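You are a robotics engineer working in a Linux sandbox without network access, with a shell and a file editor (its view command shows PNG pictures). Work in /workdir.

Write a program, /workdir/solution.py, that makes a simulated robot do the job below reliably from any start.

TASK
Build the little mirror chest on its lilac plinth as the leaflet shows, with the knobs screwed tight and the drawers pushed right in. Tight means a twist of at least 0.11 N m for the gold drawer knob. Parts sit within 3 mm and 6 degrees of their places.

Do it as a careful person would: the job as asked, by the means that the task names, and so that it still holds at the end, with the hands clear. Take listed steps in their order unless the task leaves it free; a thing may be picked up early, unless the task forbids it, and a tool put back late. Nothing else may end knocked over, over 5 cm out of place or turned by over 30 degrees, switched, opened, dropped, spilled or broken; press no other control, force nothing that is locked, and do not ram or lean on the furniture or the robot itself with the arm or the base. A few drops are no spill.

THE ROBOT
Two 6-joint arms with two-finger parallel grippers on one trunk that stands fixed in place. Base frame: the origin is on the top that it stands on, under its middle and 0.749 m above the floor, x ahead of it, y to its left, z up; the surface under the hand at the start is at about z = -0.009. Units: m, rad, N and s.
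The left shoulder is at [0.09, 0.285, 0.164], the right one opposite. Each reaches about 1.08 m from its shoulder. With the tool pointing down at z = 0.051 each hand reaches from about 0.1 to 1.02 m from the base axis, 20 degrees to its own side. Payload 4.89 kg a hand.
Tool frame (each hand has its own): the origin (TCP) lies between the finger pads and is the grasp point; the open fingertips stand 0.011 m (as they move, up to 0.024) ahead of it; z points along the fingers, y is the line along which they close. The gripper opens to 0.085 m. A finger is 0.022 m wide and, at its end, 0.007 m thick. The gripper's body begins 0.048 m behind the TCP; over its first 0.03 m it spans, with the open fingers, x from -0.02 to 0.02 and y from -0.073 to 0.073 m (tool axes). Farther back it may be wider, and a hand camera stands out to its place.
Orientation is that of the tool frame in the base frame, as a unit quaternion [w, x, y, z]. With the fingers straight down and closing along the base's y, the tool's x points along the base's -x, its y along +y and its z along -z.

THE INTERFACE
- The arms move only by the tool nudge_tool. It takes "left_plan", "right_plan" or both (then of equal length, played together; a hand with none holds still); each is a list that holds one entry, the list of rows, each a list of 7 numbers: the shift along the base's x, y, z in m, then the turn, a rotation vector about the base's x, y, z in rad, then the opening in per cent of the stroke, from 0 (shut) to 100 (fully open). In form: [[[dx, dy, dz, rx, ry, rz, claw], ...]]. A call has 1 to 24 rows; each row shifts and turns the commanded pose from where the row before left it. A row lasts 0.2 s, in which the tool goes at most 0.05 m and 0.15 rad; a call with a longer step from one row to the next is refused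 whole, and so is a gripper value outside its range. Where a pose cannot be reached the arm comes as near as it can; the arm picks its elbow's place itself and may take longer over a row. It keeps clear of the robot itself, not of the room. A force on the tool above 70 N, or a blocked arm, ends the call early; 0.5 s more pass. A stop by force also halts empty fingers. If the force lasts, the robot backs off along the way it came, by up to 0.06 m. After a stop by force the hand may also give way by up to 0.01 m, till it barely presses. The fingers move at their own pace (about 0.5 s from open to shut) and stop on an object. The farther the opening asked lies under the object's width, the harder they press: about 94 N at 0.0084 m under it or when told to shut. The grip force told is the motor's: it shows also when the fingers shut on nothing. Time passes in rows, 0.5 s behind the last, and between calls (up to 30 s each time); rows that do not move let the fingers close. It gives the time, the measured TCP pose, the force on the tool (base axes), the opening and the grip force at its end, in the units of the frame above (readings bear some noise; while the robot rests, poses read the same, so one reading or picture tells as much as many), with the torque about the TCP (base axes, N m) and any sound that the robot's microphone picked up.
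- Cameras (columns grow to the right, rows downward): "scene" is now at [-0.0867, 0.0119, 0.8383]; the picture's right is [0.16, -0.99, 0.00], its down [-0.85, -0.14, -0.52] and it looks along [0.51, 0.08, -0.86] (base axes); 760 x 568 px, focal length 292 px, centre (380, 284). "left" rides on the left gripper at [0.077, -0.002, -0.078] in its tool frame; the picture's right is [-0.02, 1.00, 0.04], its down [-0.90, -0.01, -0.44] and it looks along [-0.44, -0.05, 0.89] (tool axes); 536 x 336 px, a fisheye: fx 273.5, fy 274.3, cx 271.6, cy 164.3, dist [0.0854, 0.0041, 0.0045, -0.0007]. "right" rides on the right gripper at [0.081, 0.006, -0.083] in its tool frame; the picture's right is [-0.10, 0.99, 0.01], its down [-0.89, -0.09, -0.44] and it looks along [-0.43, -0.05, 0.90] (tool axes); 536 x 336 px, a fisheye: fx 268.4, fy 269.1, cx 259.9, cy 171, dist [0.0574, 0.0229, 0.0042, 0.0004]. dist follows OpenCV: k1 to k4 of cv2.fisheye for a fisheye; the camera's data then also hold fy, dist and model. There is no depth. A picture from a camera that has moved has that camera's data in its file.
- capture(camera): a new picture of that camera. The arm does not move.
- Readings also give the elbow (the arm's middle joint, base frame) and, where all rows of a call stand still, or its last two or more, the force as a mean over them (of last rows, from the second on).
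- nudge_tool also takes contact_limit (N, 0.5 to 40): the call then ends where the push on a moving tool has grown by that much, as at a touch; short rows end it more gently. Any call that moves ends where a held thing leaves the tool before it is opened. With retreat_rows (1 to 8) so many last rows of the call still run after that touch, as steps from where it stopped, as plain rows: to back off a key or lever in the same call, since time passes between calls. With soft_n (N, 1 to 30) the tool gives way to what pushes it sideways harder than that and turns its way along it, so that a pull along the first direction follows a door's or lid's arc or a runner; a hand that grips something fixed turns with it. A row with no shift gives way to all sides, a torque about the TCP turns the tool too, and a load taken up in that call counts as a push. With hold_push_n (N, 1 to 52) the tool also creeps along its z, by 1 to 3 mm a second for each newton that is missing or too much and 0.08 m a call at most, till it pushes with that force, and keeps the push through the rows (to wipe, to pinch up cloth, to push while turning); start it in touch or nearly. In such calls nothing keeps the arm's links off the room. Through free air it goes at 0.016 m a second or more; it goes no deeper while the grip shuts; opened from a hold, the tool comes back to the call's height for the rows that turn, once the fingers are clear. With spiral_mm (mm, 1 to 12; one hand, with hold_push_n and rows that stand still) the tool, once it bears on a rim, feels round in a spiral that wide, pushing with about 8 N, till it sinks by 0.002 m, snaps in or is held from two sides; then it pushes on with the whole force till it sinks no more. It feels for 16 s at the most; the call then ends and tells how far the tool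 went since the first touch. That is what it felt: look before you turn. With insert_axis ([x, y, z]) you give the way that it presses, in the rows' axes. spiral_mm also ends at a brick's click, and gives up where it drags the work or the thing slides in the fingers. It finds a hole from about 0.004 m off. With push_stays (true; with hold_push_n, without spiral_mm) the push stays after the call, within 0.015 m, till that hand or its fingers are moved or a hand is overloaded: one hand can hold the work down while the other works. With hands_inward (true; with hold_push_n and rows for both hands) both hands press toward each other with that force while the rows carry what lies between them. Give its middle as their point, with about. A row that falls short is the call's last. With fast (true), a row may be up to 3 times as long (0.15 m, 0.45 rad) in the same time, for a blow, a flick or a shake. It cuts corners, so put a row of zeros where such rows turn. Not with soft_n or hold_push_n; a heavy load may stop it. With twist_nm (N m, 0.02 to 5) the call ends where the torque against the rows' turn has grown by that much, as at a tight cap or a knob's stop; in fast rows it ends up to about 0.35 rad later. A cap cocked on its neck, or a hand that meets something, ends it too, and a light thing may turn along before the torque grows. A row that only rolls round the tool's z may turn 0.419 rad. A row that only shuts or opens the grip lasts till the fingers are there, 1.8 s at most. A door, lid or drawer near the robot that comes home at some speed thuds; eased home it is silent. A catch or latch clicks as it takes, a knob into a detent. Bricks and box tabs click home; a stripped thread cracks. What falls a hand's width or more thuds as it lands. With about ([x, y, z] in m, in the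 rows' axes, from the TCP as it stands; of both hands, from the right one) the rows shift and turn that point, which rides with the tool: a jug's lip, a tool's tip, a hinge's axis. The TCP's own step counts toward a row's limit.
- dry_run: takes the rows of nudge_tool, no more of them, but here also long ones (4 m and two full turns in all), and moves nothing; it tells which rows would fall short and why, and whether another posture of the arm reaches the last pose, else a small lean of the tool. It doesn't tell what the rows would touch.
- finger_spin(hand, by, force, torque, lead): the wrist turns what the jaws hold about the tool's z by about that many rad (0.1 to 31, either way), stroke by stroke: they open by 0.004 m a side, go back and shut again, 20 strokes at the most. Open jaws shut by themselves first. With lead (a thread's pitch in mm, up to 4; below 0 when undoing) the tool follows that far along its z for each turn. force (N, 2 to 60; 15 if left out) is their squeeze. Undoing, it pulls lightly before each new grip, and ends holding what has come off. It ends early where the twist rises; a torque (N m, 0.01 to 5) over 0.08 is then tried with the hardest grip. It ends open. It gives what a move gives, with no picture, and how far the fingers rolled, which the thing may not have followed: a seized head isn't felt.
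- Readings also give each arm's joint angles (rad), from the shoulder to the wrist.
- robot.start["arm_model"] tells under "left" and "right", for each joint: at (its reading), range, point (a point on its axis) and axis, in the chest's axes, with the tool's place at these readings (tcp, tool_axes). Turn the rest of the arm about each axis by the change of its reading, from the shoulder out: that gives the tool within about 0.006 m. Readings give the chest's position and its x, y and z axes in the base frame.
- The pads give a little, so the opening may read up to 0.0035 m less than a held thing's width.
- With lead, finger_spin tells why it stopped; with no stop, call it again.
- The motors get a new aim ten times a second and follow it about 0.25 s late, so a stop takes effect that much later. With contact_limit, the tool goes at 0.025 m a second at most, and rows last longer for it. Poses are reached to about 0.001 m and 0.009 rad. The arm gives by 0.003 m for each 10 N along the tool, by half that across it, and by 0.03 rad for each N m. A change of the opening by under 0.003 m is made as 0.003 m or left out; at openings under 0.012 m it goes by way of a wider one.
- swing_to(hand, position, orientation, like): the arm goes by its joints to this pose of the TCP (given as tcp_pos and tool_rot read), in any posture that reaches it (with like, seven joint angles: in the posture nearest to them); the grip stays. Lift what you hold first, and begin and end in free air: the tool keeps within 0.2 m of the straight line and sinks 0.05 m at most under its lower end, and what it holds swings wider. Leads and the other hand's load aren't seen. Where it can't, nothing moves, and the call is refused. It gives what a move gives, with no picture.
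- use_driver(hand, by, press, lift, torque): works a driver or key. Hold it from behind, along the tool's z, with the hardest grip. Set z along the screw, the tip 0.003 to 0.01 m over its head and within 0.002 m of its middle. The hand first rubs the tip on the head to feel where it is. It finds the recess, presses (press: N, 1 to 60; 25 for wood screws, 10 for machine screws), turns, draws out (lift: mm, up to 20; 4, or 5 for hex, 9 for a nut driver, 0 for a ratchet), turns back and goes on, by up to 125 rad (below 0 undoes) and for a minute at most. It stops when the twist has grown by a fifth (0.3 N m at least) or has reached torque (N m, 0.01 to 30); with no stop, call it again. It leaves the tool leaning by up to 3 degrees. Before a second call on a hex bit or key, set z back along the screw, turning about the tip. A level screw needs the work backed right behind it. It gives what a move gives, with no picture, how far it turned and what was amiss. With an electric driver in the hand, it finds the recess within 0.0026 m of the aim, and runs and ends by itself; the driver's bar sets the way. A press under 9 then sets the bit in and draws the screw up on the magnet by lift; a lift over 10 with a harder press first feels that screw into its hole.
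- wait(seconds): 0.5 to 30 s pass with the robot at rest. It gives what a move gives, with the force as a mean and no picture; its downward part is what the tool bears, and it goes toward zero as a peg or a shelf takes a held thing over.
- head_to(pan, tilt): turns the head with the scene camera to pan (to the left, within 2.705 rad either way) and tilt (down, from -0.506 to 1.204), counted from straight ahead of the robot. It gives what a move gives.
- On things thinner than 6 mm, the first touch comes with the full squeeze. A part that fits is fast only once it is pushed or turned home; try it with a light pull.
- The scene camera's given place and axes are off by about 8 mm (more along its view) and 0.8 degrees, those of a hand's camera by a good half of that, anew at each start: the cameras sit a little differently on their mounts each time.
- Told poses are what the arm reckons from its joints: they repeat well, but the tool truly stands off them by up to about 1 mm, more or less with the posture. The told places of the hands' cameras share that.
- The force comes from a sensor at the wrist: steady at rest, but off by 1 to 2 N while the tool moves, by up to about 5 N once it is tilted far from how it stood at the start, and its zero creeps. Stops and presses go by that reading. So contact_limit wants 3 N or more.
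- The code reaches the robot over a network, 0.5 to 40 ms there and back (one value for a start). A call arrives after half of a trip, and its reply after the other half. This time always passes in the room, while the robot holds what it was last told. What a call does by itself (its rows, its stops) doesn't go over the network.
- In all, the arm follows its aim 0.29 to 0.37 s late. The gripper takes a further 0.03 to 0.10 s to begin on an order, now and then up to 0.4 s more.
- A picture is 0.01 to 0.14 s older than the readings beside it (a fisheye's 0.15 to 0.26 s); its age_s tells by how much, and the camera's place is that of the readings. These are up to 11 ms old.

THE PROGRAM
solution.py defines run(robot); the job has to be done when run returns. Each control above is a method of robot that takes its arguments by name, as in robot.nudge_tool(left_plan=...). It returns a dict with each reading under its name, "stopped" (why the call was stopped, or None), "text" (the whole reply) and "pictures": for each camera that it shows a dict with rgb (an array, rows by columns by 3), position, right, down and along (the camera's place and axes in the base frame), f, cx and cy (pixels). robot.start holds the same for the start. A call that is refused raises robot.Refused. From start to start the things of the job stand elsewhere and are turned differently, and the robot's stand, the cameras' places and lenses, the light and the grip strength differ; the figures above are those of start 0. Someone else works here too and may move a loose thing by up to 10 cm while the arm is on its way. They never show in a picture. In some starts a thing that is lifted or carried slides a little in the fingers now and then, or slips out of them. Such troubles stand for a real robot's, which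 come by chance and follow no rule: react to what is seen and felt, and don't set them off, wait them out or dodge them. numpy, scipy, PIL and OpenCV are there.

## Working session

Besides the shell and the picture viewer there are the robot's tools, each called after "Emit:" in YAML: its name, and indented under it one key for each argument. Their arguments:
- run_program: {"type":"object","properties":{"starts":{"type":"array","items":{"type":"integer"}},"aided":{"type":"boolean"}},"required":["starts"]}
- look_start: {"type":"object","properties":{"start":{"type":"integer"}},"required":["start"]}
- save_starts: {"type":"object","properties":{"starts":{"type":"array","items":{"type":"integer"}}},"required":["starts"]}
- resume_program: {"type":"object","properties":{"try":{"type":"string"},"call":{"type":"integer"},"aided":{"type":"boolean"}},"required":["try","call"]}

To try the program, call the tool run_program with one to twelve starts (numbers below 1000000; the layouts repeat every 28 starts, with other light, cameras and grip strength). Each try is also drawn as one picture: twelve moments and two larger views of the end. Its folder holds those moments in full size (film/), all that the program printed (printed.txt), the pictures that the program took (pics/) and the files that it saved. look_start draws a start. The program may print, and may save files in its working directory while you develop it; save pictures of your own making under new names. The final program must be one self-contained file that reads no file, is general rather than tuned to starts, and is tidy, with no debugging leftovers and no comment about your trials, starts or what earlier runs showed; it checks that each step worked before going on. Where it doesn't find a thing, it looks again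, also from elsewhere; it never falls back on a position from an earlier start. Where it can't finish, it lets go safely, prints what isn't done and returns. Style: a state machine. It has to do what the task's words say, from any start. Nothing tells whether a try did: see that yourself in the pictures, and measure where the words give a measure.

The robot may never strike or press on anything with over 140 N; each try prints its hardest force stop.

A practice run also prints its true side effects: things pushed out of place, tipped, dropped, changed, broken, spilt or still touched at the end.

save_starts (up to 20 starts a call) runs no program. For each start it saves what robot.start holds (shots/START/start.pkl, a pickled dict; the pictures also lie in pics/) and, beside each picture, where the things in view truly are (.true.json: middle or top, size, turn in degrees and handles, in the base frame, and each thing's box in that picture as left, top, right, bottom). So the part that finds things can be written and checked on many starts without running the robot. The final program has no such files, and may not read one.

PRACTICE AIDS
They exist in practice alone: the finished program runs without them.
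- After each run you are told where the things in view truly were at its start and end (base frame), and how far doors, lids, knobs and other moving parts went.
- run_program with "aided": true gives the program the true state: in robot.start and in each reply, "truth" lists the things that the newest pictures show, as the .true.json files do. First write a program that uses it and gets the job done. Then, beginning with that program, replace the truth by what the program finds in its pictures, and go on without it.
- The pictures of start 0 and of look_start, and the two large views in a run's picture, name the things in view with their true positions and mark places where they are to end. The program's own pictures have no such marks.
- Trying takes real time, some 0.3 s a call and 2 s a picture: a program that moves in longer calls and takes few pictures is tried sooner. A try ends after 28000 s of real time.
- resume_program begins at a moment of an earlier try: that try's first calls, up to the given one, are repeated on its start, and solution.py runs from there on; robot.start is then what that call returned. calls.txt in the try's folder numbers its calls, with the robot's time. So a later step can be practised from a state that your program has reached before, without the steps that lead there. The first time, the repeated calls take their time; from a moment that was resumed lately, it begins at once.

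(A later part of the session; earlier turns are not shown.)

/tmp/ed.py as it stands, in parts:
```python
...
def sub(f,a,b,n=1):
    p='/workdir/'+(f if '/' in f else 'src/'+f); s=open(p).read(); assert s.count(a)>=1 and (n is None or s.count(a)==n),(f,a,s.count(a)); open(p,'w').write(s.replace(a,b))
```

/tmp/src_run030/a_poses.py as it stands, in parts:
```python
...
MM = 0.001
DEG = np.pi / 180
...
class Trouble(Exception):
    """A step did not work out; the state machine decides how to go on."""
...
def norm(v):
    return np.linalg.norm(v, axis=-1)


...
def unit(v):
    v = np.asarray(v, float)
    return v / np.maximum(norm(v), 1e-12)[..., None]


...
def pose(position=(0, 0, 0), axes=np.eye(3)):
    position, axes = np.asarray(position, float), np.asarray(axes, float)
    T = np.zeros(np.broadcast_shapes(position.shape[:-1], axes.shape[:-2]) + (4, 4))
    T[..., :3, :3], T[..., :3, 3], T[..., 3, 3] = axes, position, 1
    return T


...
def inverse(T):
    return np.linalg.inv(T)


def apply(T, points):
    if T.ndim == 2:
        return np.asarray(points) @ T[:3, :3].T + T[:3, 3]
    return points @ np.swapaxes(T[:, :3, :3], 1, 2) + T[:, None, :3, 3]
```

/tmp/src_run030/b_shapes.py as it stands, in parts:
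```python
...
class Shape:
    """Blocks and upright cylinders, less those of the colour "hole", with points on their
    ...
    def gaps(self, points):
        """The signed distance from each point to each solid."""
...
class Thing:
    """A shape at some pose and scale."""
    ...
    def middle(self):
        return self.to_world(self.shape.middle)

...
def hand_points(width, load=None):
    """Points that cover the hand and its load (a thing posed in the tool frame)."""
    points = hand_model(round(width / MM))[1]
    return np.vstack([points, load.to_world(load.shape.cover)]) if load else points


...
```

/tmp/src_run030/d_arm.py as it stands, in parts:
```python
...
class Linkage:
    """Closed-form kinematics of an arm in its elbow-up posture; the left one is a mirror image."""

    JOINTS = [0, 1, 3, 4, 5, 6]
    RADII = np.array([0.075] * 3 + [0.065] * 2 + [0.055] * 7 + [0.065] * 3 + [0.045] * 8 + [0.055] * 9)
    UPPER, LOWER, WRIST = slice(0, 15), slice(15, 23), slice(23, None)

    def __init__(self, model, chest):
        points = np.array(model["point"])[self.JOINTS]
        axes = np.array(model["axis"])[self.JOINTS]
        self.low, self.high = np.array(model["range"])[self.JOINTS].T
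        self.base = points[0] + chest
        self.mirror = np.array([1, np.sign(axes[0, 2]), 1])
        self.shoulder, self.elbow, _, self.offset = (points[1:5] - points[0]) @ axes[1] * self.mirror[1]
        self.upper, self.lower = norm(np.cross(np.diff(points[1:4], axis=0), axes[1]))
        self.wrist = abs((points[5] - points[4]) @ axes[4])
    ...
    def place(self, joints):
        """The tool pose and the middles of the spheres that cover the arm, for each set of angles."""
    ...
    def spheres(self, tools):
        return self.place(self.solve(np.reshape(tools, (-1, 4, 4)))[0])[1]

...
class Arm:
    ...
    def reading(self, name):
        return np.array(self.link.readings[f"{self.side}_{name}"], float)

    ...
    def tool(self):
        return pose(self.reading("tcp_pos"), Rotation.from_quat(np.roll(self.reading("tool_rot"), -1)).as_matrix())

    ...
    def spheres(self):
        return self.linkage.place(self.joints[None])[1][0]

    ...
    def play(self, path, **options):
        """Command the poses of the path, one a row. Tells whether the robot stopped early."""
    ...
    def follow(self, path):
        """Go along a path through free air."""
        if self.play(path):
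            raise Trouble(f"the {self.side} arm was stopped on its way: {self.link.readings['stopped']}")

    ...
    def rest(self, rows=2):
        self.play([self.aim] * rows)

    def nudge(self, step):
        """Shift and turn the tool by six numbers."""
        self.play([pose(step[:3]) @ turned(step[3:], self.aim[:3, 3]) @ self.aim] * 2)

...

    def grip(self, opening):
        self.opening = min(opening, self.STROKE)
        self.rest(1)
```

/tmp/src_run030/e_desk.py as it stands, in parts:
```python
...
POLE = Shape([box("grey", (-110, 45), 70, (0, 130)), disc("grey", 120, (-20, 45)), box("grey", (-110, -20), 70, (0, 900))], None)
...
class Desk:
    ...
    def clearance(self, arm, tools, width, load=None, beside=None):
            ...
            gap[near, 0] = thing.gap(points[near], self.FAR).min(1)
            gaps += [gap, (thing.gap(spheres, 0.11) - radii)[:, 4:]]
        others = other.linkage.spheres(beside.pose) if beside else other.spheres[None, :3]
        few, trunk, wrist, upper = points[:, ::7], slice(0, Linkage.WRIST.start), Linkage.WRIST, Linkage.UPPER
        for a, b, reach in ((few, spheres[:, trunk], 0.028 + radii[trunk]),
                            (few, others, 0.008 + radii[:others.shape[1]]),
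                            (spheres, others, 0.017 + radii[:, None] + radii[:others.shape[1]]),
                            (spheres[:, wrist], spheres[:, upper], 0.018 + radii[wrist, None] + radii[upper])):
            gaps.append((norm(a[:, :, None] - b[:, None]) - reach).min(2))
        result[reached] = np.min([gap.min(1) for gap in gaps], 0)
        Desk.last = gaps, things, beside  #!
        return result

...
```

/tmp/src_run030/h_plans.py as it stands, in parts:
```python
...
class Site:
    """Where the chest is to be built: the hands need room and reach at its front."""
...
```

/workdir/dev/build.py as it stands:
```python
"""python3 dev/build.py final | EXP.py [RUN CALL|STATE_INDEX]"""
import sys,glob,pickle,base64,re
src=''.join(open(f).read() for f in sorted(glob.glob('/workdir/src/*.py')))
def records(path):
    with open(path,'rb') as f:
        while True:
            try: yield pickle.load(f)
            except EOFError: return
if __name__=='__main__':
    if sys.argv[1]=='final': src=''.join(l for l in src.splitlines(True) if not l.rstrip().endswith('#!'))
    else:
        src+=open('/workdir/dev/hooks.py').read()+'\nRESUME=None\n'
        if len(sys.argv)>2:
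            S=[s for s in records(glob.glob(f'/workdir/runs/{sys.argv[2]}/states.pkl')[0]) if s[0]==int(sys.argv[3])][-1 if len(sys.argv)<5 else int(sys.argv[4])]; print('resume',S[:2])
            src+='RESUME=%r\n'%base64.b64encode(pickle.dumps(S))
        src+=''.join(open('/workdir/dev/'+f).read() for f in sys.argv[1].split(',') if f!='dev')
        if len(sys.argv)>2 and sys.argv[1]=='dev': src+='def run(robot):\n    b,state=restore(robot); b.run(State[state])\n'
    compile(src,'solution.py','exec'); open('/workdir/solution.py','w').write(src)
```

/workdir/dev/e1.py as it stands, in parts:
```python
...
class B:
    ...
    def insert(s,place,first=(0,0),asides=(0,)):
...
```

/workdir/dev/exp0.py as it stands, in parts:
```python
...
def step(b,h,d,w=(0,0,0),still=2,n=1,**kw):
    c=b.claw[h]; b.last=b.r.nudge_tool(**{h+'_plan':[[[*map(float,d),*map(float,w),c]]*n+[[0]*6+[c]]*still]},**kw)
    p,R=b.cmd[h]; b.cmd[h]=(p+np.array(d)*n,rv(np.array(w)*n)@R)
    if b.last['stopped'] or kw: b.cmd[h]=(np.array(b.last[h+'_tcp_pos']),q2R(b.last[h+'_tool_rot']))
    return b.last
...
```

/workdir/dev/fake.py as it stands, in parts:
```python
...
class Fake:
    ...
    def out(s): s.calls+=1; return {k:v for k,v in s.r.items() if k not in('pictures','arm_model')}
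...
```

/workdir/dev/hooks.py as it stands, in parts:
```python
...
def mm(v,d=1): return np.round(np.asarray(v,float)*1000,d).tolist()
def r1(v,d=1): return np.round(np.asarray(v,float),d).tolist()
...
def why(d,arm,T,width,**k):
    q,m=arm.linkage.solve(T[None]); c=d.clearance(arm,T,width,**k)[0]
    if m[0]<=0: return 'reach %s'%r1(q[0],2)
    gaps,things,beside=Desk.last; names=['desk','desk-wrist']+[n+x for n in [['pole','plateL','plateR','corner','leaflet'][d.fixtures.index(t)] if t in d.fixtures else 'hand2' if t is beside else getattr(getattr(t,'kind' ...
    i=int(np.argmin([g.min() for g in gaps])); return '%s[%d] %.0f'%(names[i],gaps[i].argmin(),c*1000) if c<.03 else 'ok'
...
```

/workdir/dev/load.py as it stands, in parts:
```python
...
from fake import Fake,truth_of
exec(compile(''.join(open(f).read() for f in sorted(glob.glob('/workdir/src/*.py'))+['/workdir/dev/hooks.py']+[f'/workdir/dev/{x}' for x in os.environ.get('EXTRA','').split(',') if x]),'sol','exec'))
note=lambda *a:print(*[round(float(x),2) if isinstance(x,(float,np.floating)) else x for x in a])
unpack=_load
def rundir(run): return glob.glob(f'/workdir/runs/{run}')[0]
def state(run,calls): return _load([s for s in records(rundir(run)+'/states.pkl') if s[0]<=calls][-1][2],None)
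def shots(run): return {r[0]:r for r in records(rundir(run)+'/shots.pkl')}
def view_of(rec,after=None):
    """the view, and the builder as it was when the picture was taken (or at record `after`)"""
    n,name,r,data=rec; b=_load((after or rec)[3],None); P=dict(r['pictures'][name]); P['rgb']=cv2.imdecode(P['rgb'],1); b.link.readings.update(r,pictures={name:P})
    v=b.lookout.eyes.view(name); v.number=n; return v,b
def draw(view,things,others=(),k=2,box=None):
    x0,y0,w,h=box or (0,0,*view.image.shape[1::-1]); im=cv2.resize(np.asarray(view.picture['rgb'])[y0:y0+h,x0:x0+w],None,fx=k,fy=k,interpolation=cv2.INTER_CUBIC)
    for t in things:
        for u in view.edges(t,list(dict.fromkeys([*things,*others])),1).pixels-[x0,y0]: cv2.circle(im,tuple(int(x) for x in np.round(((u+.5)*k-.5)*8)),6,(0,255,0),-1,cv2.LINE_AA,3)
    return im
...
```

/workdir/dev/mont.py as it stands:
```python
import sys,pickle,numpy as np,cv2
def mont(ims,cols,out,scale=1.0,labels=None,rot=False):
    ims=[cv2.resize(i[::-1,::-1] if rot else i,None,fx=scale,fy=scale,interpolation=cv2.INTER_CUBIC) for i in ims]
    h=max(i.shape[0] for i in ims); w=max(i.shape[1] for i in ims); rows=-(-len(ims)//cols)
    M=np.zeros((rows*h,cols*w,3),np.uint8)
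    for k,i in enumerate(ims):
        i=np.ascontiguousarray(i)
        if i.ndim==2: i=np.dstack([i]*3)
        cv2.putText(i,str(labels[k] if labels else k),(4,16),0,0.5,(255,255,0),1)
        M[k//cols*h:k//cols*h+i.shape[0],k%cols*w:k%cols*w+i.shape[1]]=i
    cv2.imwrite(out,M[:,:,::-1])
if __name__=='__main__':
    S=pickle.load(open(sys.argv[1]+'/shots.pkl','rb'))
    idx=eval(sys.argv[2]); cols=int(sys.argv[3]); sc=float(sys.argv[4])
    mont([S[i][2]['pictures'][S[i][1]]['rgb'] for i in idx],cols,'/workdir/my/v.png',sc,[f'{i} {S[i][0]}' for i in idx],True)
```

```bash
cd /workdir; ls runs/030_start50/film; cat runs/030_start50/printed.txt | head -30
```

```text
00_0s.png
01_25s.png
02_49s.png
03_80s.png
04_103s.png
05_159s.png
06_223s.png
07_279s.png
08_355s.png
09_437s.png
10_558s.png
11_704s.png
DELIVER: the right arm was stopped on its way: stopped in row 2 (right hand): the force on the tool passed its limit at 91 N (the readings are from after the stop); the commanded pose is now the measured one
DELIVER: the right arm was stopped on its way: stopped in row 2 (right hand): the force on the tool passed its limit at 91 N (the readings are from after the stop); the commanded pose is now the measured one
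RECOVER: the left arm was stopped on its way: stopped in row 1 (right hand): the force on the tool passed its limit at 179 N (the readings are from after the stop); the commanded pose is now the measured one
RECOVER: the left arm was stopped on its way: stopped in row 1 (right hand): the force on the tool passed its limit at 195 N (the readings are from after the stop); the commanded pose is now the measured one
RECOVER: the left arm was stopped on its way: stopped in row 1 (right hand): the force on the tool passed its limit at 136 N (the readings are from after the stop); the commanded pose is now the measured one
DELIVER: the right arm was stopped on its way: stopped in row 3 (right hand): the force on the tool passed its limit at 288 N (the readings are from after the stop) (hand on the robot's body); the commanded pose is now the measured one
RECOVER: the left arm was stopped on its way: stopped in row 2 (right hand): the force on the tool passed its limit at 94 N (the readings are from after the stop); the commanded pose is now the measured one
CHECK: the chest is not where it was
FETCH: the right arm has no clear way
Not done: a drawer is not fitted; a drawer is not fitted; a drawer is not fitted; a knob is not fitted; a knob is not fitted; a knob is not fitted; a post is not fitted; a post is not fitted; a pane is not fitted; a rail is not fitted.
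```

View /workdir/runs/030_start50/film.png

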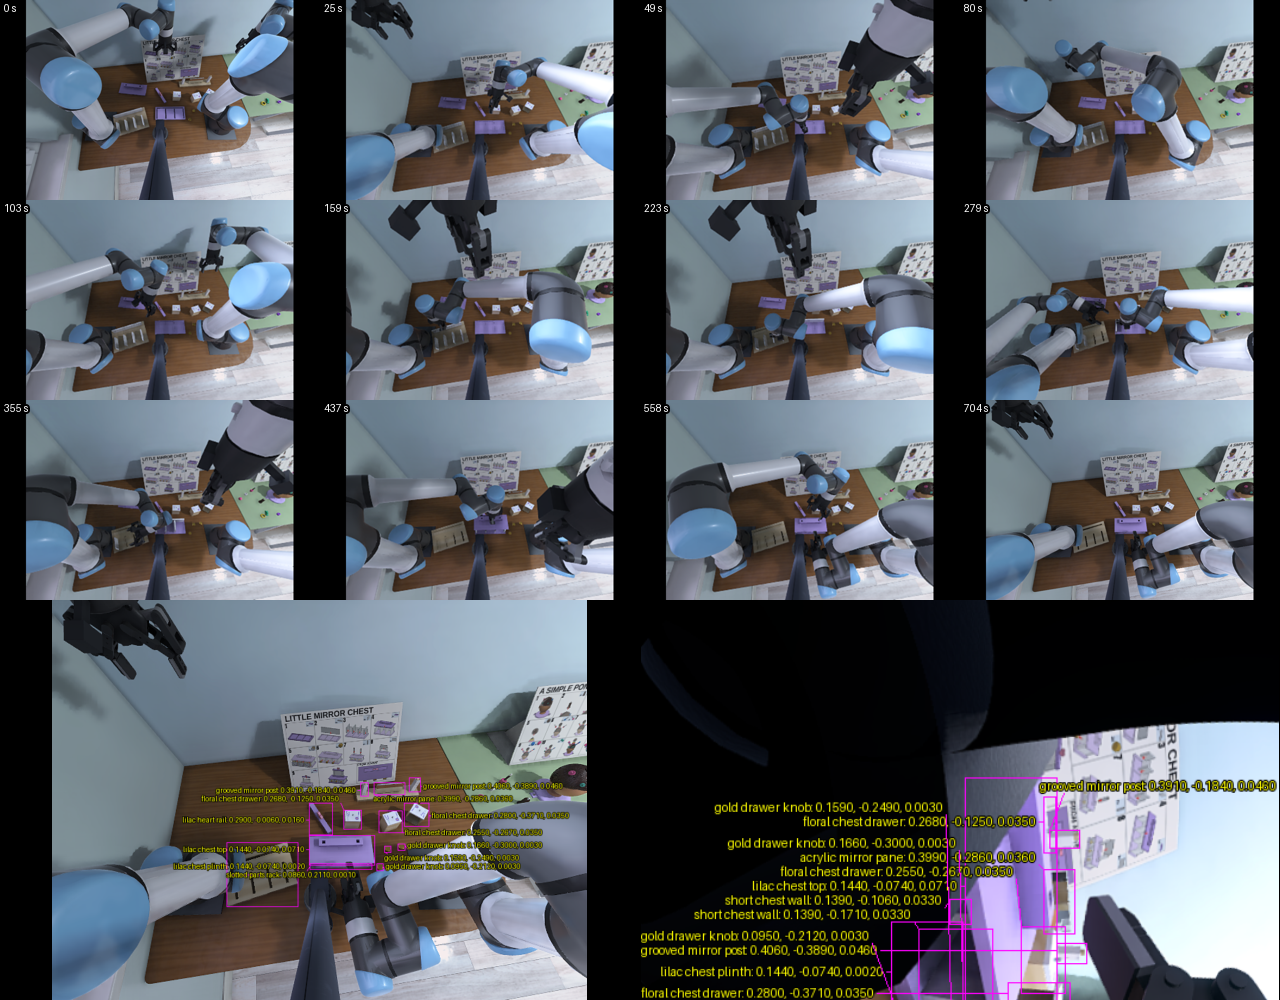

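```bash
cd /workdir; cat > /tmp/pole.py <<'E'
import sys; sys.path.insert(0,'/workdir/dev')
from load import *
P2=Thing(Shape(POLE.solids,10*MM),pose())
cands=[]
for run in ['030_start50','030_start17','030_start9','030_start14','030_start16','030_start21']:
    S=shots(run)
    for n,rec in S.items():
        P=rec[2]['pictures'][rec[1]]
        if rec[1]=='scene': continue
        d=np.array([-.06,0,.2])-P['position']; c=unit(d)@np.array(P['along'])
        cands.append((c,run,n,rec[1],mm(P['position'],0)))
cands.sort(reverse=True)
pick=[]
for c in cands:
    if all(norm(np.array(c[4])-p[4])>130 for p in pick): pick.append(c)
    if len(pick)==6: break
ims=[]
for c in pick:
    print(c); v,b=view_of(shots(c[1])[c[2]]); v.hands=[]; v.spheres=v.spheres*0+5
    v.picture['rgb']=(255*(np.asarray(v.picture['rgb'])/255)**.6).astype(np.uint8)
    ims.append(draw(v,[P2],k=1))
mont(ims,2,'my/v.png',1.3)
E
python3 /tmp/pole.py
```

```text
(0.9061063957093387, '030_start16', 1158, 'right', [417.0, 68.0, 332.0])
(0.8615377455203375, '030_start14', 1225, 'left', [457.0, -56.0, 333.0])
(0.8448402392786002, '030_start16', 405, 'right', [453.0, 14.0, 92.0])
(0.8318284745327011, '030_start9', 349, 'left', [595.0, -30.0, 171.0])
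(0.818837344274403, '030_start17', 155, 'left', [301.0, 138.0, 226.0])
(0.7766560345541959, '030_start14', 277, 'left', [532.0, 181.0, 230.0])
```

View /workdir/my/v.png

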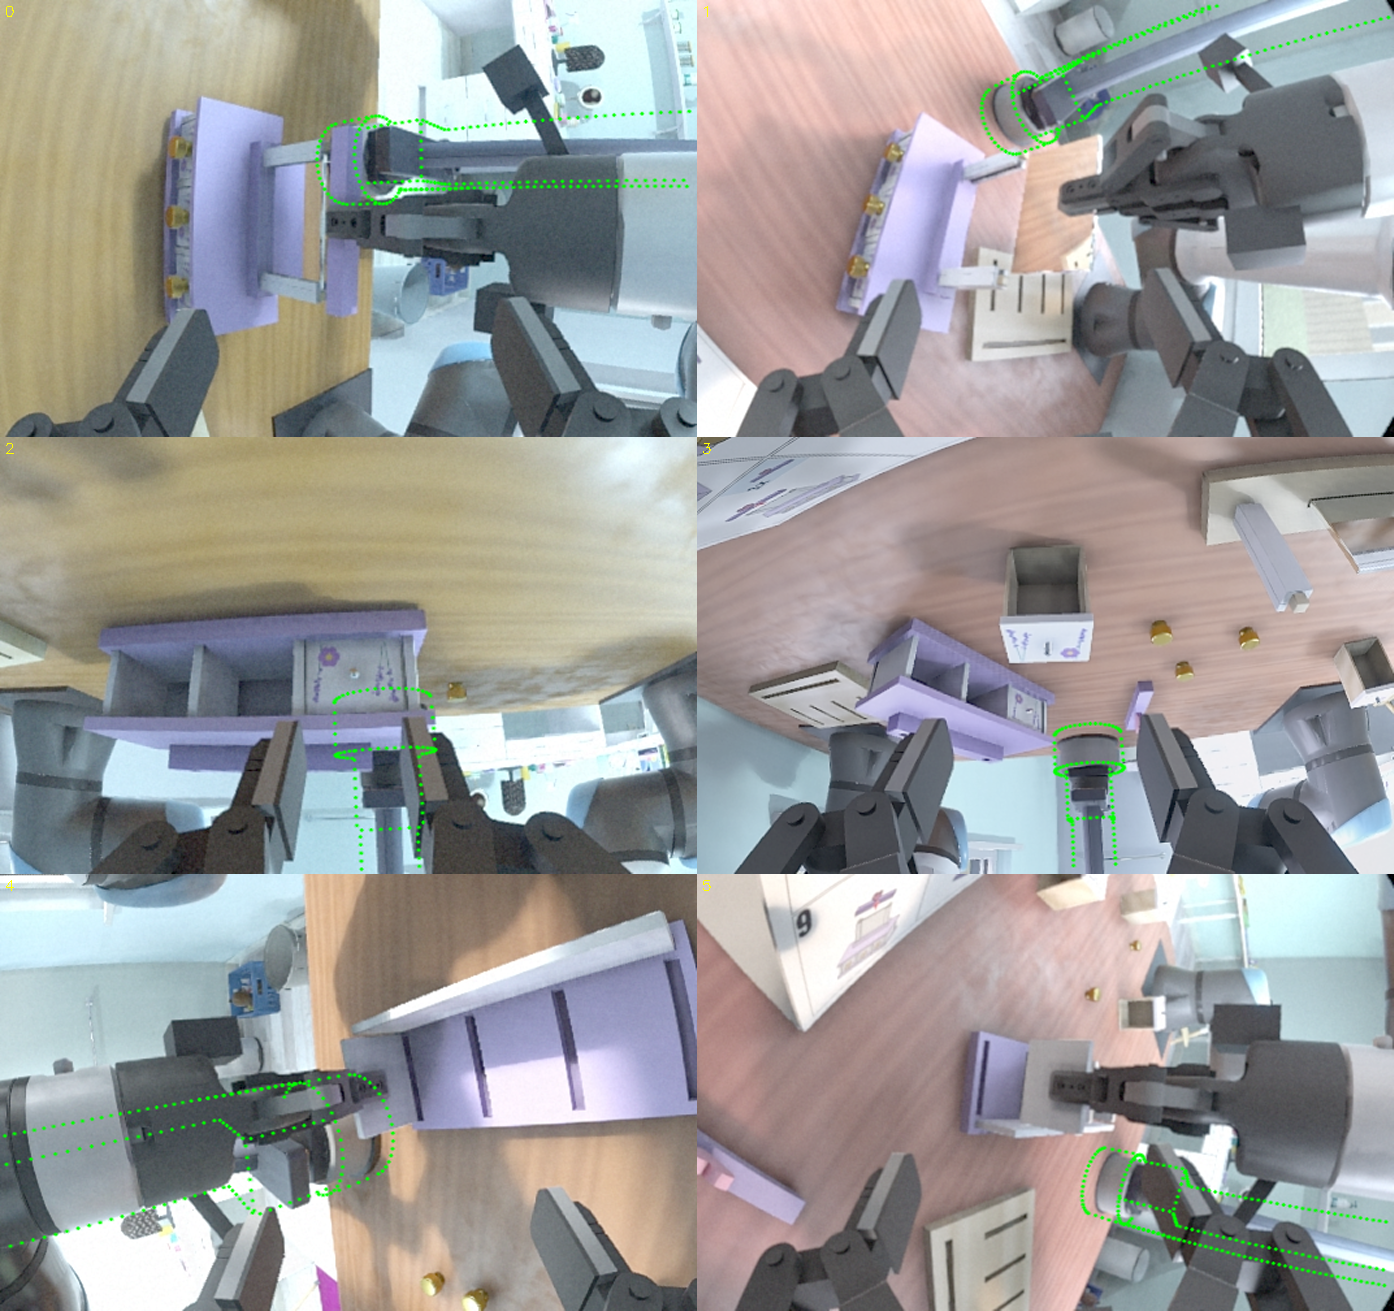

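```bash
cd /workdir; grep -n -E "#27[0-9] |#28[0-3] " runs/030_start50/log.txt | cut -c1-420 | head -30; sed -n 268,280p runs/030_start50/calls.txt | cut -c1-200; cat > /tmp/p2.py <<'E'
import sys; sys.path.insert(0,'/workdir/dev')
from load import *
S=shots('030_start50')
for n,rec in S.items():
    if 265<n<300:
        r=rec[2]; print(n,rec[1],mm(r['right_tcp_pos'],0),r1(r['right_joint angles'],2),r1(r['right_wrist_force']),r1(r['right_moment'],2),mm(r['right_grip_width']))
for s in records(rundir('030_start50')+'/states.pkl'):
    if 265<s[0]<300:
        b=unpack(s[2],None); r=b.link.readings; a=b.desk.arms[1]; F,M=a.force,a.reading('moment'); p=a.tool[:3,3]+np.cross(F,M)/(F@F)
        print(s[:2],mm(r['right_tcp_pos'],0),r1(r['right_joint angles'],2),r1(F),r1(M,2),mm(a.width),'line',mm(p,0),'tool',mm(apply(inverse(a.tool),p),0),r1(unit(F)@a.tool[:3,:3],2))
E
python3 /tmp/p2.py
```

```text
127:  437 #271   chest 0.83 [0.0, 0.0, 0.1, -0.0, -0.0, -0.0]
128:  444 #273    said: stops so far: 1, the hardest at 178 N | stopped in row 1 (right hand): the force on the tool passed its limit at 178 N (the readings are from after the stop); the commanded pose is now the measured one
129:  445 #274    said: stops so far: 1, the hardest at 178 N
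130:  445 #275   chest 0.71 [1.5, -0.2, 0.3, 0.0, 0.0, -0.1]
131:  445 #275   load 0.9 2 [-0.2, -0.2, -0.2, -0.3, 0.2, -0.0]
132:  445 #275   host [-0.0, 0.0, 0.0, 0.0, -0.0, 0.0]
133:  445 #275   host [-0.1, 0.1, -0.0, 0.0, -0.0, 0.1]
134:  445 #275   host [0.0, -0.0, 0.0, 0.0, 0.0, -0.1]
135:  445 #275   host [0.0, 0.0, 0.0, -0.0, 0.0, 0.0]
136:  445 #275   host [0.1, 0.0, 0.0, -0.0, 0.0, 0.0]
137:  447 #276    said: stops so far: 1, the hardest at 178 N
138:  448 #277    said: stops so far: 1, the hardest at 178 N
139:  449 #278    said: stops so far: 1, the hardest at 178 N
140:  449 #279   chest 0.84 [0.0, -0.1, 0.1, -0.0, -0.0, 0.0]
141:  450 #280    said: stops so far: 2, the hardest at 178 N | stopped in row 2 (right hand): the force on the tool passed its limit at 91 N (the readings are from after the stop); the commanded pose is now the measured one
142:  450 #280 TROUBLE the right arm was stopped on its way: stopped in row 2 (right hand): the force on the tool passed its limit at 91 N (the readings are from after the stop); the commanded pose is now the measured one
143:  450 #280 == RECOVER
144:  452 #281    said: stops so far: 2, the hardest at 178 N
145:  452 #281 == CHOOSE
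146:  452 #281 == DELIVER
147:  453 #282    said: stops so far: 2, the hardest at 178 N
148:  454 #283    said: stops so far: 2, the hardest at 178 N
268 434.0 s capture
269 435.7 s nudge_tool
270 436.8 s wait
271 436.8 s capture
272 442.7 s nudge_tool
273 443.8 s nudge_tool
274 444.8 s wait
275 444.8 s capture
276 446.6 s nudge_tool
277 448.2 s nudge_tool
278 449.2 s wait
279 449.2 s capture
280 450.5 s nudge_tool
268 left [-26.0, -140.0, 585.0] [1.4, -0.35, 0.0, 1.2, 0.9, 1.57, 0.0] [0.2, 0.3, 0.2] [-0.04, 0.06, -0.02] 14.9
271 left [-26.0, -140.0, 585.0] [1.4, -0.35, 0.0, 1.2, 0.9, 1.57, 0.0] [0.4, 0.2, 0.0] [-0.03, 0.08, -0.02] 14.9
275 right [20.0, -117.0, 148.0] [1.97, -0.05, 0.0, 2.57, 2.4, 2.66, -2.36] [2.7, 18.2, -2.8] [-1.2, 0.18, -0.57] 69.6
279 left [20.0, -117.0, 145.0] [1.97, -0.04, 0.0, 2.58, 2.44, 2.67, -2.35] [9.6, 14.2, -33.1] [1.22, -0.2, 0.09] 68.6
284 left [28.0, -112.0, 136.0] [1.94, 0.01, 0.0, 2.59, 2.52, 2.66, -2.42] [7.5, 20.1, -35.0] [0.75, -0.6, -0.38] 79.5
287 left [29.0, -111.0, 140.0] [1.93, -0.02, 0.0, 2.57, 2.47, 2.65, -2.43] [6.2, 12.3, -25.2] [0.7, -0.25, -0.11] 79.9
295 left [55.0, -84.0, 107.0] [1.85, 0.21, 0.0, 2.49, 2.39, 2.74, -2.44] [0.3, 34.6, -5.4] [-3.22, -0.19, -1.45] 84.8
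298 left [55.0, -84.0, 106.0] [1.85, 0.2, 0.0, 2.49, 2.41, 2.74, -2.46] [1.2, 24.9, -35.4] [-0.41, -1.48, -0.49] 84.2
(280, 'RECOVER') [30.0, -109.0, 136.0] [1.94, 0.02, 0.0, 2.56, 2.45, 2.68, -2.37] [3.6, 60.8, -8.4] [-4.53, -0.07, -2.35] 79.5 line [-8.0, -97.0, 208.0] tool [48.0, 28.0, -61.0] [0.78, -0.51, 0.37]
(281, 'CHOOSE') [29.0, -111.0, 136.0] [1.94, 0.03, 0.0, 2.59, 2.52, 2.69, -2.39] [-5.8, 60.7, -6.6] [-4.42, -0.77, -2.89] 80.5 line [-19.0, -108.0, 209.0] tool [43.0, 25.0, -71.0] [0.77, -0.58, 0.25]
(281, 'DELIVER') [29.0, -111.0, 136.0] [1.94, 0.03, 0.0, 2.59, 2.52, 2.69, -2.39] [-5.8, 60.7, -6.6] [-4.42, -0.77, -2.89] 80.5 line [-19.0, -108.0, 209.0] tool [43.0, 25.0, -71.0] [0.77, -0.58, 0.25]
(288, 'RECOVER') [36.0, -105.0, 139.0] [1.91, 0.02, 0.0, 2.55, 2.44, 2.68, -2.4] [1.2, 30.0, -43.6] [0.16, -1.75, -1.38] 84.2 line [-6.0, -106.0, 137.0] tool [-3.0, -22.0, -36.0] [0.08, -0.85, 0.52]
(289, 'RECOVER') [41.0, -91.0, 130.0] [1.87, 0.07, 0.0, 2.47, 2.29, 2.66, -2.41] [23.8, 20.1, -78.9] [2.1, -1.42, 0.22] 82.8 line [26.0, -115.0, 120.0] tool [-27.0, -7.0, -12.0] [-0.13, -0.7, 0.7]
(290, 'RECOVER') [47.0, -86.0, 122.0] [1.86, 0.12, 0.0, 2.46, 2.3, 2.68, -2.46] [-14.2, 17.8, -18.0] [-2.69, -1.79, 0.97] 84.5 line [29.0, -12.0, 209.0] tool [98.0, 44.0, -43.0] [0.38, -0.92, -0.09]
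(291, 'RECOVER') [53.0, -85.0, 112.0] [1.85, 0.17, 0.0, 2.49, 2.39, 2.71, -2.49] [13.1, 17.1, -45.2] [0.96, -0.58, 0.63] 83.2 line [47.0, -106.0, 102.0] tool [-23.0, -5.0, -5.0] [0.03, -0.76, 0.65]
(292, 'CHOOSE') [54.0, -84.0, 107.0] [1.85, 0.2, 0.0, 2.49, 2.41, 2.73, -2.47] [9.7, 16.5, -42.0] [0.84, -1.01, 0.52] 83.5 line [38.0, -103.0, 96.0] tool [-21.0, -11.0, -13.0] [0.03, -0.8, 0.59]
(292, 'DELIVER') [54.0, -84.0, 107.0] [1.85, 0.2, 0.0, 2.49, 2.41, 2.73, -2.47] [9.7, 16.5, -42.0] [0.84, -1.01, 0.52] 83.5 line [38.0, -103.0, 96.0] tool [-21.0, -11.0, -13.0] [0.03, -0.8, 0.59]
(299, 'RECOVER') [45.0, -85.0, 103.0] [1.87, 0.2, 0.0, 2.46, 2.31, 2.7, -2.47] [23.5, 21.3, -51.0] [0.29, -0.23, -0.29] 81.5 line [40.0, -87.0, 99.0] tool [-3.0, -4.0, -4.0] [0.11, -0.66, 0.74]
```

```bash
cd /workdir; cat > /tmp/p3.py <<'E'
import sys; sys.path.insert(0,'/workdir/dev')
from load import *
S=shots('030_start50')
for n in (275,279,284,295,298):
    v,b=view_of(S[n]); a=b.desk.arms[1]; P=apply(a.tool,hand_points(a.width)); sp=a.spheres
    D=norm(P[:,None]-sp)
    print(n,[(k,round(D[:,k].min()*1000)) for k in range(19,27)],mm(apply(inverse(a.tool),P[D[:,23].argmin()]),0),mm(sp[23],0),mm(sp[24],0))
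L=a.linkage; print(L.shoulder,L.elbow,L.offset,L.upper,L.lower,L.wrist,L.hand)
# distance hand - wrist1 axis as function of yaw, roll
for w in (.085,.03):
  for yaw in (2.0,2.1,2.2,2.3,2.4,2.5,2.6,2.69):
    q=np.array([[0,0,1.5,1.5,yaw,r] for r in np.arange(-180,180,30)*DEG]); T,sp=L.place(q); P=apply(T,hand_points(w))
    print(w,yaw,mm(norm(P[:,:,None]-sp[:,None,23:25]).min((1,2)),0))
E
python3 /tmp/p3.py
```

```text
275 [(19, 227), (20, 184), (21, 141), (22, 98), (23, 55), (24, 73), (25, 119), (26, 95)] [-12.0, 71.0, -94.0] [-21.0, -228.0, 271.0] [-83.0, -254.0, 271.0]
279 [(19, 226), (20, 183), (21, 140), (22, 98), (23, 55), (24, 73), (25, 119), (26, 94)] [-12.0, 71.0, -94.0] [-20.0, -230.0, 266.0] [-82.0, -256.0, 266.0]
284 [(19, 224), (20, 181), (21, 138), (22, 97), (23, 55), (24, 73), (25, 119), (26, 94)] [-12.0, 72.0, -94.0] [-14.0, -227.0, 254.0] [-77.0, -251.0, 254.0]
295 [(19, 217), (20, 174), (21, 132), (22, 91), (23, 51), (24, 70), (25, 119), (26, 95)] [-12.0, 73.0, -94.0] [-12.0, -174.0, 226.0] [-76.0, -193.0, 226.0]
298 [(19, 218), (20, 175), (21, 133), (22, 92), (23, 52), (24, 71), (25, 120), (26, 95)] [-12.0, 72.0, -94.0] [-11.0, -175.0, 227.0] [-76.0, -194.0, 227.0]
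0.13795477999999997 0.0069914599999999815 0.13398651999999997 0.42507236070955445 0.39202986864274564 0.10001359999999994 0.24201806
0.085 2.0 [100.0, 101.0, 100.0, 100.0, 99.0, 101.0, 100.0, 100.0, 101.0, 100.0, 100.0, 100.0]
0.085 2.1 [95.0, 95.0, 96.0, 95.0, 86.0, 88.0, 95.0, 95.0, 96.0, 95.0, 95.0, 95.0]
0.085 2.2 [91.0, 91.0, 91.0, 91.0, 74.0, 76.0, 91.0, 91.0, 91.0, 91.0, 91.0, 91.0]
0.085 2.3 [86.0, 86.0, 87.0, 86.0, 63.0, 63.0, 86.0, 86.0, 87.0, 86.0, 86.0, 86.0]
0.085 2.4 [82.0, 80.0, 79.0, 82.0, 53.0, 51.0, 81.0, 80.0, 79.0, 82.0, 79.0, 79.0]
0.085 2.5 [78.0, 71.0, 68.0, 78.0, 46.0, 41.0, 68.0, 71.0, 68.0, 78.0, 69.0, 70.0]
0.085 2.6 [66.0, 64.0, 59.0, 71.0, 41.0, 32.0, 55.0, 64.0, 59.0, 71.0, 62.0, 63.0]
0.085 2.69 [57.0, 60.0, 51.0, 61.0, 42.0, 24.0, 43.0, 60.0, 51.0, 61.0, 57.0, 56.0]
0.03 2.0 [100.0, 101.0, 100.0, 100.0, 99.0, 101.0, 100.0, 100.0, 101.0, 100.0, 100.0, 100.0]
0.03 2.1 [95.0, 95.0, 96.0, 95.0, 86.0, 88.0, 95.0, 95.0, 96.0, 95.0, 95.0, 95.0]
0.03 2.2 [91.0, 91.0, 91.0, 91.0, 74.0, 76.0, 91.0, 91.0, 91.0, 91.0, 91.0, 91.0]
0.03 2.3 [86.0, 86.0, 87.0, 86.0, 63.0, 63.0, 86.0, 86.0, 87.0, 86.0, 86.0, 86.0]
0.03 2.4 [82.0, 82.0, 82.0, 82.0, 53.0, 51.0, 81.0, 82.0, 82.0, 82.0, 79.0, 79.0]
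0.03 2.5 [78.0, 76.0, 74.0, 78.0, 46.0, 41.0, 68.0, 76.0, 74.0, 78.0, 69.0, 70.0]
0.03 2.6 [66.0, 68.0, 65.0, 74.0, 41.0, 32.0, 55.0, 68.0, 65.0, 74.0, 62.0, 63.0]
0.03 2.69 [57.0, 63.0, 57.0, 64.0, 42.0, 24.0, 43.0, 63.0, 57.0, 64.0, 57.0, 56.0]
```

```bash
cd /workdir; cat > /tmp/p4.py <<'E'
import sys; sys.path.insert(0,'/workdir/dev')
from load import *
b=state('030_start50',0); out=[]
for d in sorted(glob.glob('runs/030_*')+glob.glob('runs/025_*')):
    if 'start50' in d: continue
    for n,name,r,_ in records(d+'/shots.pkl'):
        for a in b.desk.arms:
            q=np.array(r[a.side+'_joint angles'])[Linkage.JOINTS]
            if q[4]>2.1:
                T,sp=a.linkage.place(q[None]); H=hand_points(r[a.side+'_grip_width']); D=norm(apply(T[0],H)[:,None]-sp[0,23:25])
                out.append((round(D.min()*1000),d[5:],n,a.side,round(q[4],2),mm(H[D.min(1).argmin()],0),r1(r[a.side+'_wrist_force'],0)))
out.sort(); seen=set()
for o in out:
    k=(o[0]//2,o[1],o[3])
    if k not in seen and o[0]<76: print(o); seen.add(k)
E
python3 /tmp/p4.py | head -40
```

```text
(48, '025_start39', 704, 'left', 2.43, [96.0, -18.0, -108.0], [-2.0, -1.0, 0.0])
(49, '030_start10', 1576, 'right', 2.42, [96.0, 18.0, -108.0], [-2.0, 1.0, 2.0])
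(56, '030_start15', 1520, 'right', 2.36, [96.0, -18.0, -108.0], [-1.0, 3.0, -2.0])
(57, '025_start3', 690, 'left', 2.36, [96.0, -5.0, -108.0], [2.0, -2.0, -1.0])
(61, '030_start15', 995, 'right', 2.33, [96.0, -5.0, -108.0], [-1.0, 3.0, -1.0])
(66, '030_start21', 469, 'right', 2.28, [96.0, 18.0, -108.0], [-1.0, -2.0, -2.0])
(71, '025_start5', 216, 'left', 2.58, [12.0, -64.0, -94.0], [-0.0, 1.0, -1.0])
(71, '025_start7', 409, 'left', 2.5, [-12.0, 70.0, -94.0], [-2.0, 2.0, 1.0])
(73, '025_start0', 1123, 'left', 2.58, [96.0, 18.0, -108.0], [1.0, -3.0, 4.0])
(73, '030_start10', 1049, 'left', 2.22, [96.0, -18.0, -108.0], [-1.0, -0.0, 1.0])
(74, '025_start0', 1099, 'left', 2.58, [96.0, 18.0, -108.0], [1.0, -2.0, 2.0])
(74, '025_start3', 1124, 'right', 2.33, [96.0, -18.0, -108.0], [0.0, 1.0, 2.0])
(74, '025_start5', 186, 'left', 2.21, [96.0, 18.0, -108.0], [0.0, 0.0, -1.0])
(74, '030_start15', 1176, 'right', 2.2, [96.0, 18.0, -108.0], [-2.0, 2.0, -3.0])
(75, '030_start10', 1587, 'right', 2.54, [12.0, 73.0, -94.0], [-2.0, 2.0, 2.0])
```

```bash
cd /workdir; python3 - <<'E'
import sys; sys.path.insert(0,'dev')
from ed import sub
sub('e_desk.py','''            gaps.append((norm(a[:, :, None] - b[:, None]) - reach).min(2))
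''','''            gaps.append((norm(a[:, :, None] - b[:, None]) - reach).min(2))
        gaps.append(3 * (norm(points - spheres[:, wrist.start, None]) - Linkage.WRIST_HOUSING))
''')
sub('d_arm.py','''slice(23, None)
''','''slice(23, None)
    WRIST_HOUSING = 0.066
''')
sub('dev/hooks.py',"'arm-other','wrist-self']","'arm-other','wrist-self','hand-wrist']")
sub('d_arm.py','''    def grip(self, opening):
        self.opening = min(opening, self.STROKE)
        self.rest(1)
''','''    def grip(self, opening):
        before, self.opening = self.opening, min(opening, self.STROKE)
        if self.play([self.aim]):
            self.opening = before
            self.play([self.aim])
            raise Trouble(f"the {self.side} fingers met something")
''')
sub('d_arm.py','''        self.play([self.aim] * rows)
''','''        self.follow([self.aim] * rows)
''')
sub('d_arm.py','''        self.play([pose(step[:3]) @''','''        self.follow([pose(step[:3]) @''')
E
grep -n -E "site|cal |found|racks|TROUBLE|plan" runs/030_start50/log.txt | cut -c1-250 | head -14
cat > /tmp/s1.py <<'E'
import sys; sys.path.insert(0,'/workdir/dev')
from load import *
import time
b=state('030_start50',135); d=b.desk
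print([ (getattr(getattr(t,'kind',0),'name','-'),mm(t.middle[:2],0)) for t in d.things])
print(mm(d.fixtures[3].pose[:3,3],0),mm(d.fixtures[4].pose[:3,3],0),r1(d.fixtures[4].pose[:3,1],2),mm(d.fixtures[4].shape.low,0),mm(d.fixtures[4].shape.high,0))
wc=Site.work_cost; dr=Site.drag; sa=Site.set_aside; L=[]
def w(s): c=wc(s); L.append(c); return c
def g(s): p=dr(s); print('drag',mm(s.pose[:2,3],0),round(np.arctan2(s.pose[1,0],s.pose[0,0])/DEG),bool(p)); return p
def h(s,part,takes): p=sa(s,part,takes); print('  aside',part.kind.name,mm(part.middle[:2],0),len(takes),bool(p)); return p
Site.work_cost,Site.drag,Site.set_aside=w,g,h
t=time.time(); s=Site(d,b.chest); print(time.time()-t,len(L),np.isfinite(L).sum())
E
python3 /tmp/s1.py | awk 'NR<14{print} {l=$0} END{print NR, l}'
```

```text
3:   59 #45 cal [0.17, 0.11, 0.11, 0.12, 0.12, 0.08, 0.12, 0.12, 0.17, 0.09, 0.11, 0.08, 0.12] 1.03 [143.3, -73.9, -6.3]
6:  117 #84 racks [(0.75, [86.0, 211.0]), (0.35, [83.0, -441.0]), (0.14, [323.0, 231.0])]
12:  117 #84 racks [(0.81, [398.0, -286.0]), (0.07, [376.0, 237.0]), (0.05, [328.0, 200.0])]
16:  117 #84 found top [(0.84, [351.0, 218.0])]
17:  117 #84 found drawer [(0.78, [255.0, -267.0]), (0.76, [268.0, -125.0]), (0.73, [279.0, -371.0]), (0.36, [151.0, -345.0]), (0.32, [149.0, -454.0]), (0.3, [158.0, 449.0])]
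18:  117 #84 found rail [(0.92, [290.0, -6.0]), (0.63, [385.0, 179.0])]
19:  117 #84 found knob [(0.87, [166.0, -300.0]), (0.87, [158.0, -249.0]), (0.72, [94.0, -212.0]), (0.43, [444.0, -290.0]), (0.42, [672.0, -420.0]), (0.41, [619.0, -378.0]), (0.38, [639.0, -385.0]), (0.31, [195.0, -471.0])]
20:  117 #84 site: none
22:  117 #84 plan Seating long wall right 4.36 tilt 0.0
40:  196 #118 plan Seating short wall right 3.49 tilt 0.0
59:  252 #151 plan Seating short wall right 4.28 tilt 0.0
77:  292 #181 plan Seating short wall right 6.71 tilt 0.0
96:  341 #211 plan Handling short wall left 11.03 tilt 30.0
105:  380 #231 plan Seating short wall left 4.39 tilt 15.0
[('-', [144.0, -74.0]), ('-', [86.0, 211.0]), ('long wall', [182.0, -74.0]), ('short wall', [83.0, 120.0]), ('short wall', [68.0, 176.0]), ('short wall', [52.0, 230.0]), ('short wall', [35.0, 287.0]), ('-', [398.0, -286.0]), ('pane', [398.0, -287.0]), ('post', [391.0, -184.0]), ('post', [406.0, -389.0]), ('top', [351.0, 218.0]), ('drawer', [255.0, -267.0]), ('drawer', [268.0, -125.0]), ('drawer', [279.0, -371.0]), ('rail', [290.0, -6.0]), ('knob', [166.0, -300.0]), ('knob', [158.0, -249.0]), ('knob', [94.0, -212.0])]
[565.0, 603.0, -6.0] [414.0, 55.0, -6.0] [-0.13, 0.99, 0.0] [-4.0, -404.0, -20.0] [200.0, 64.0, 362.0]
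drag [230.0, 80.0] 1 True
3 drag [230.0, 80.0] 1 TrueTraceback (most recent call last):
  File "/tmp/s1.py", line 12, in <module>
    t=time.time(); s=Site(d,b.chest); print(time.time()-t,len(L),np.isfinite(L).sum())
                     ~~~~^^^^^^^^^^^
  File "sol", line 1523, in __init__
  File "sol", line 1603, in in_the_way
  File "sol", line 1603, in <genexpr>
  File "sol", line 1422, in picks
AttributeError: 'Thing' object has no attribute 'all_grips'
```

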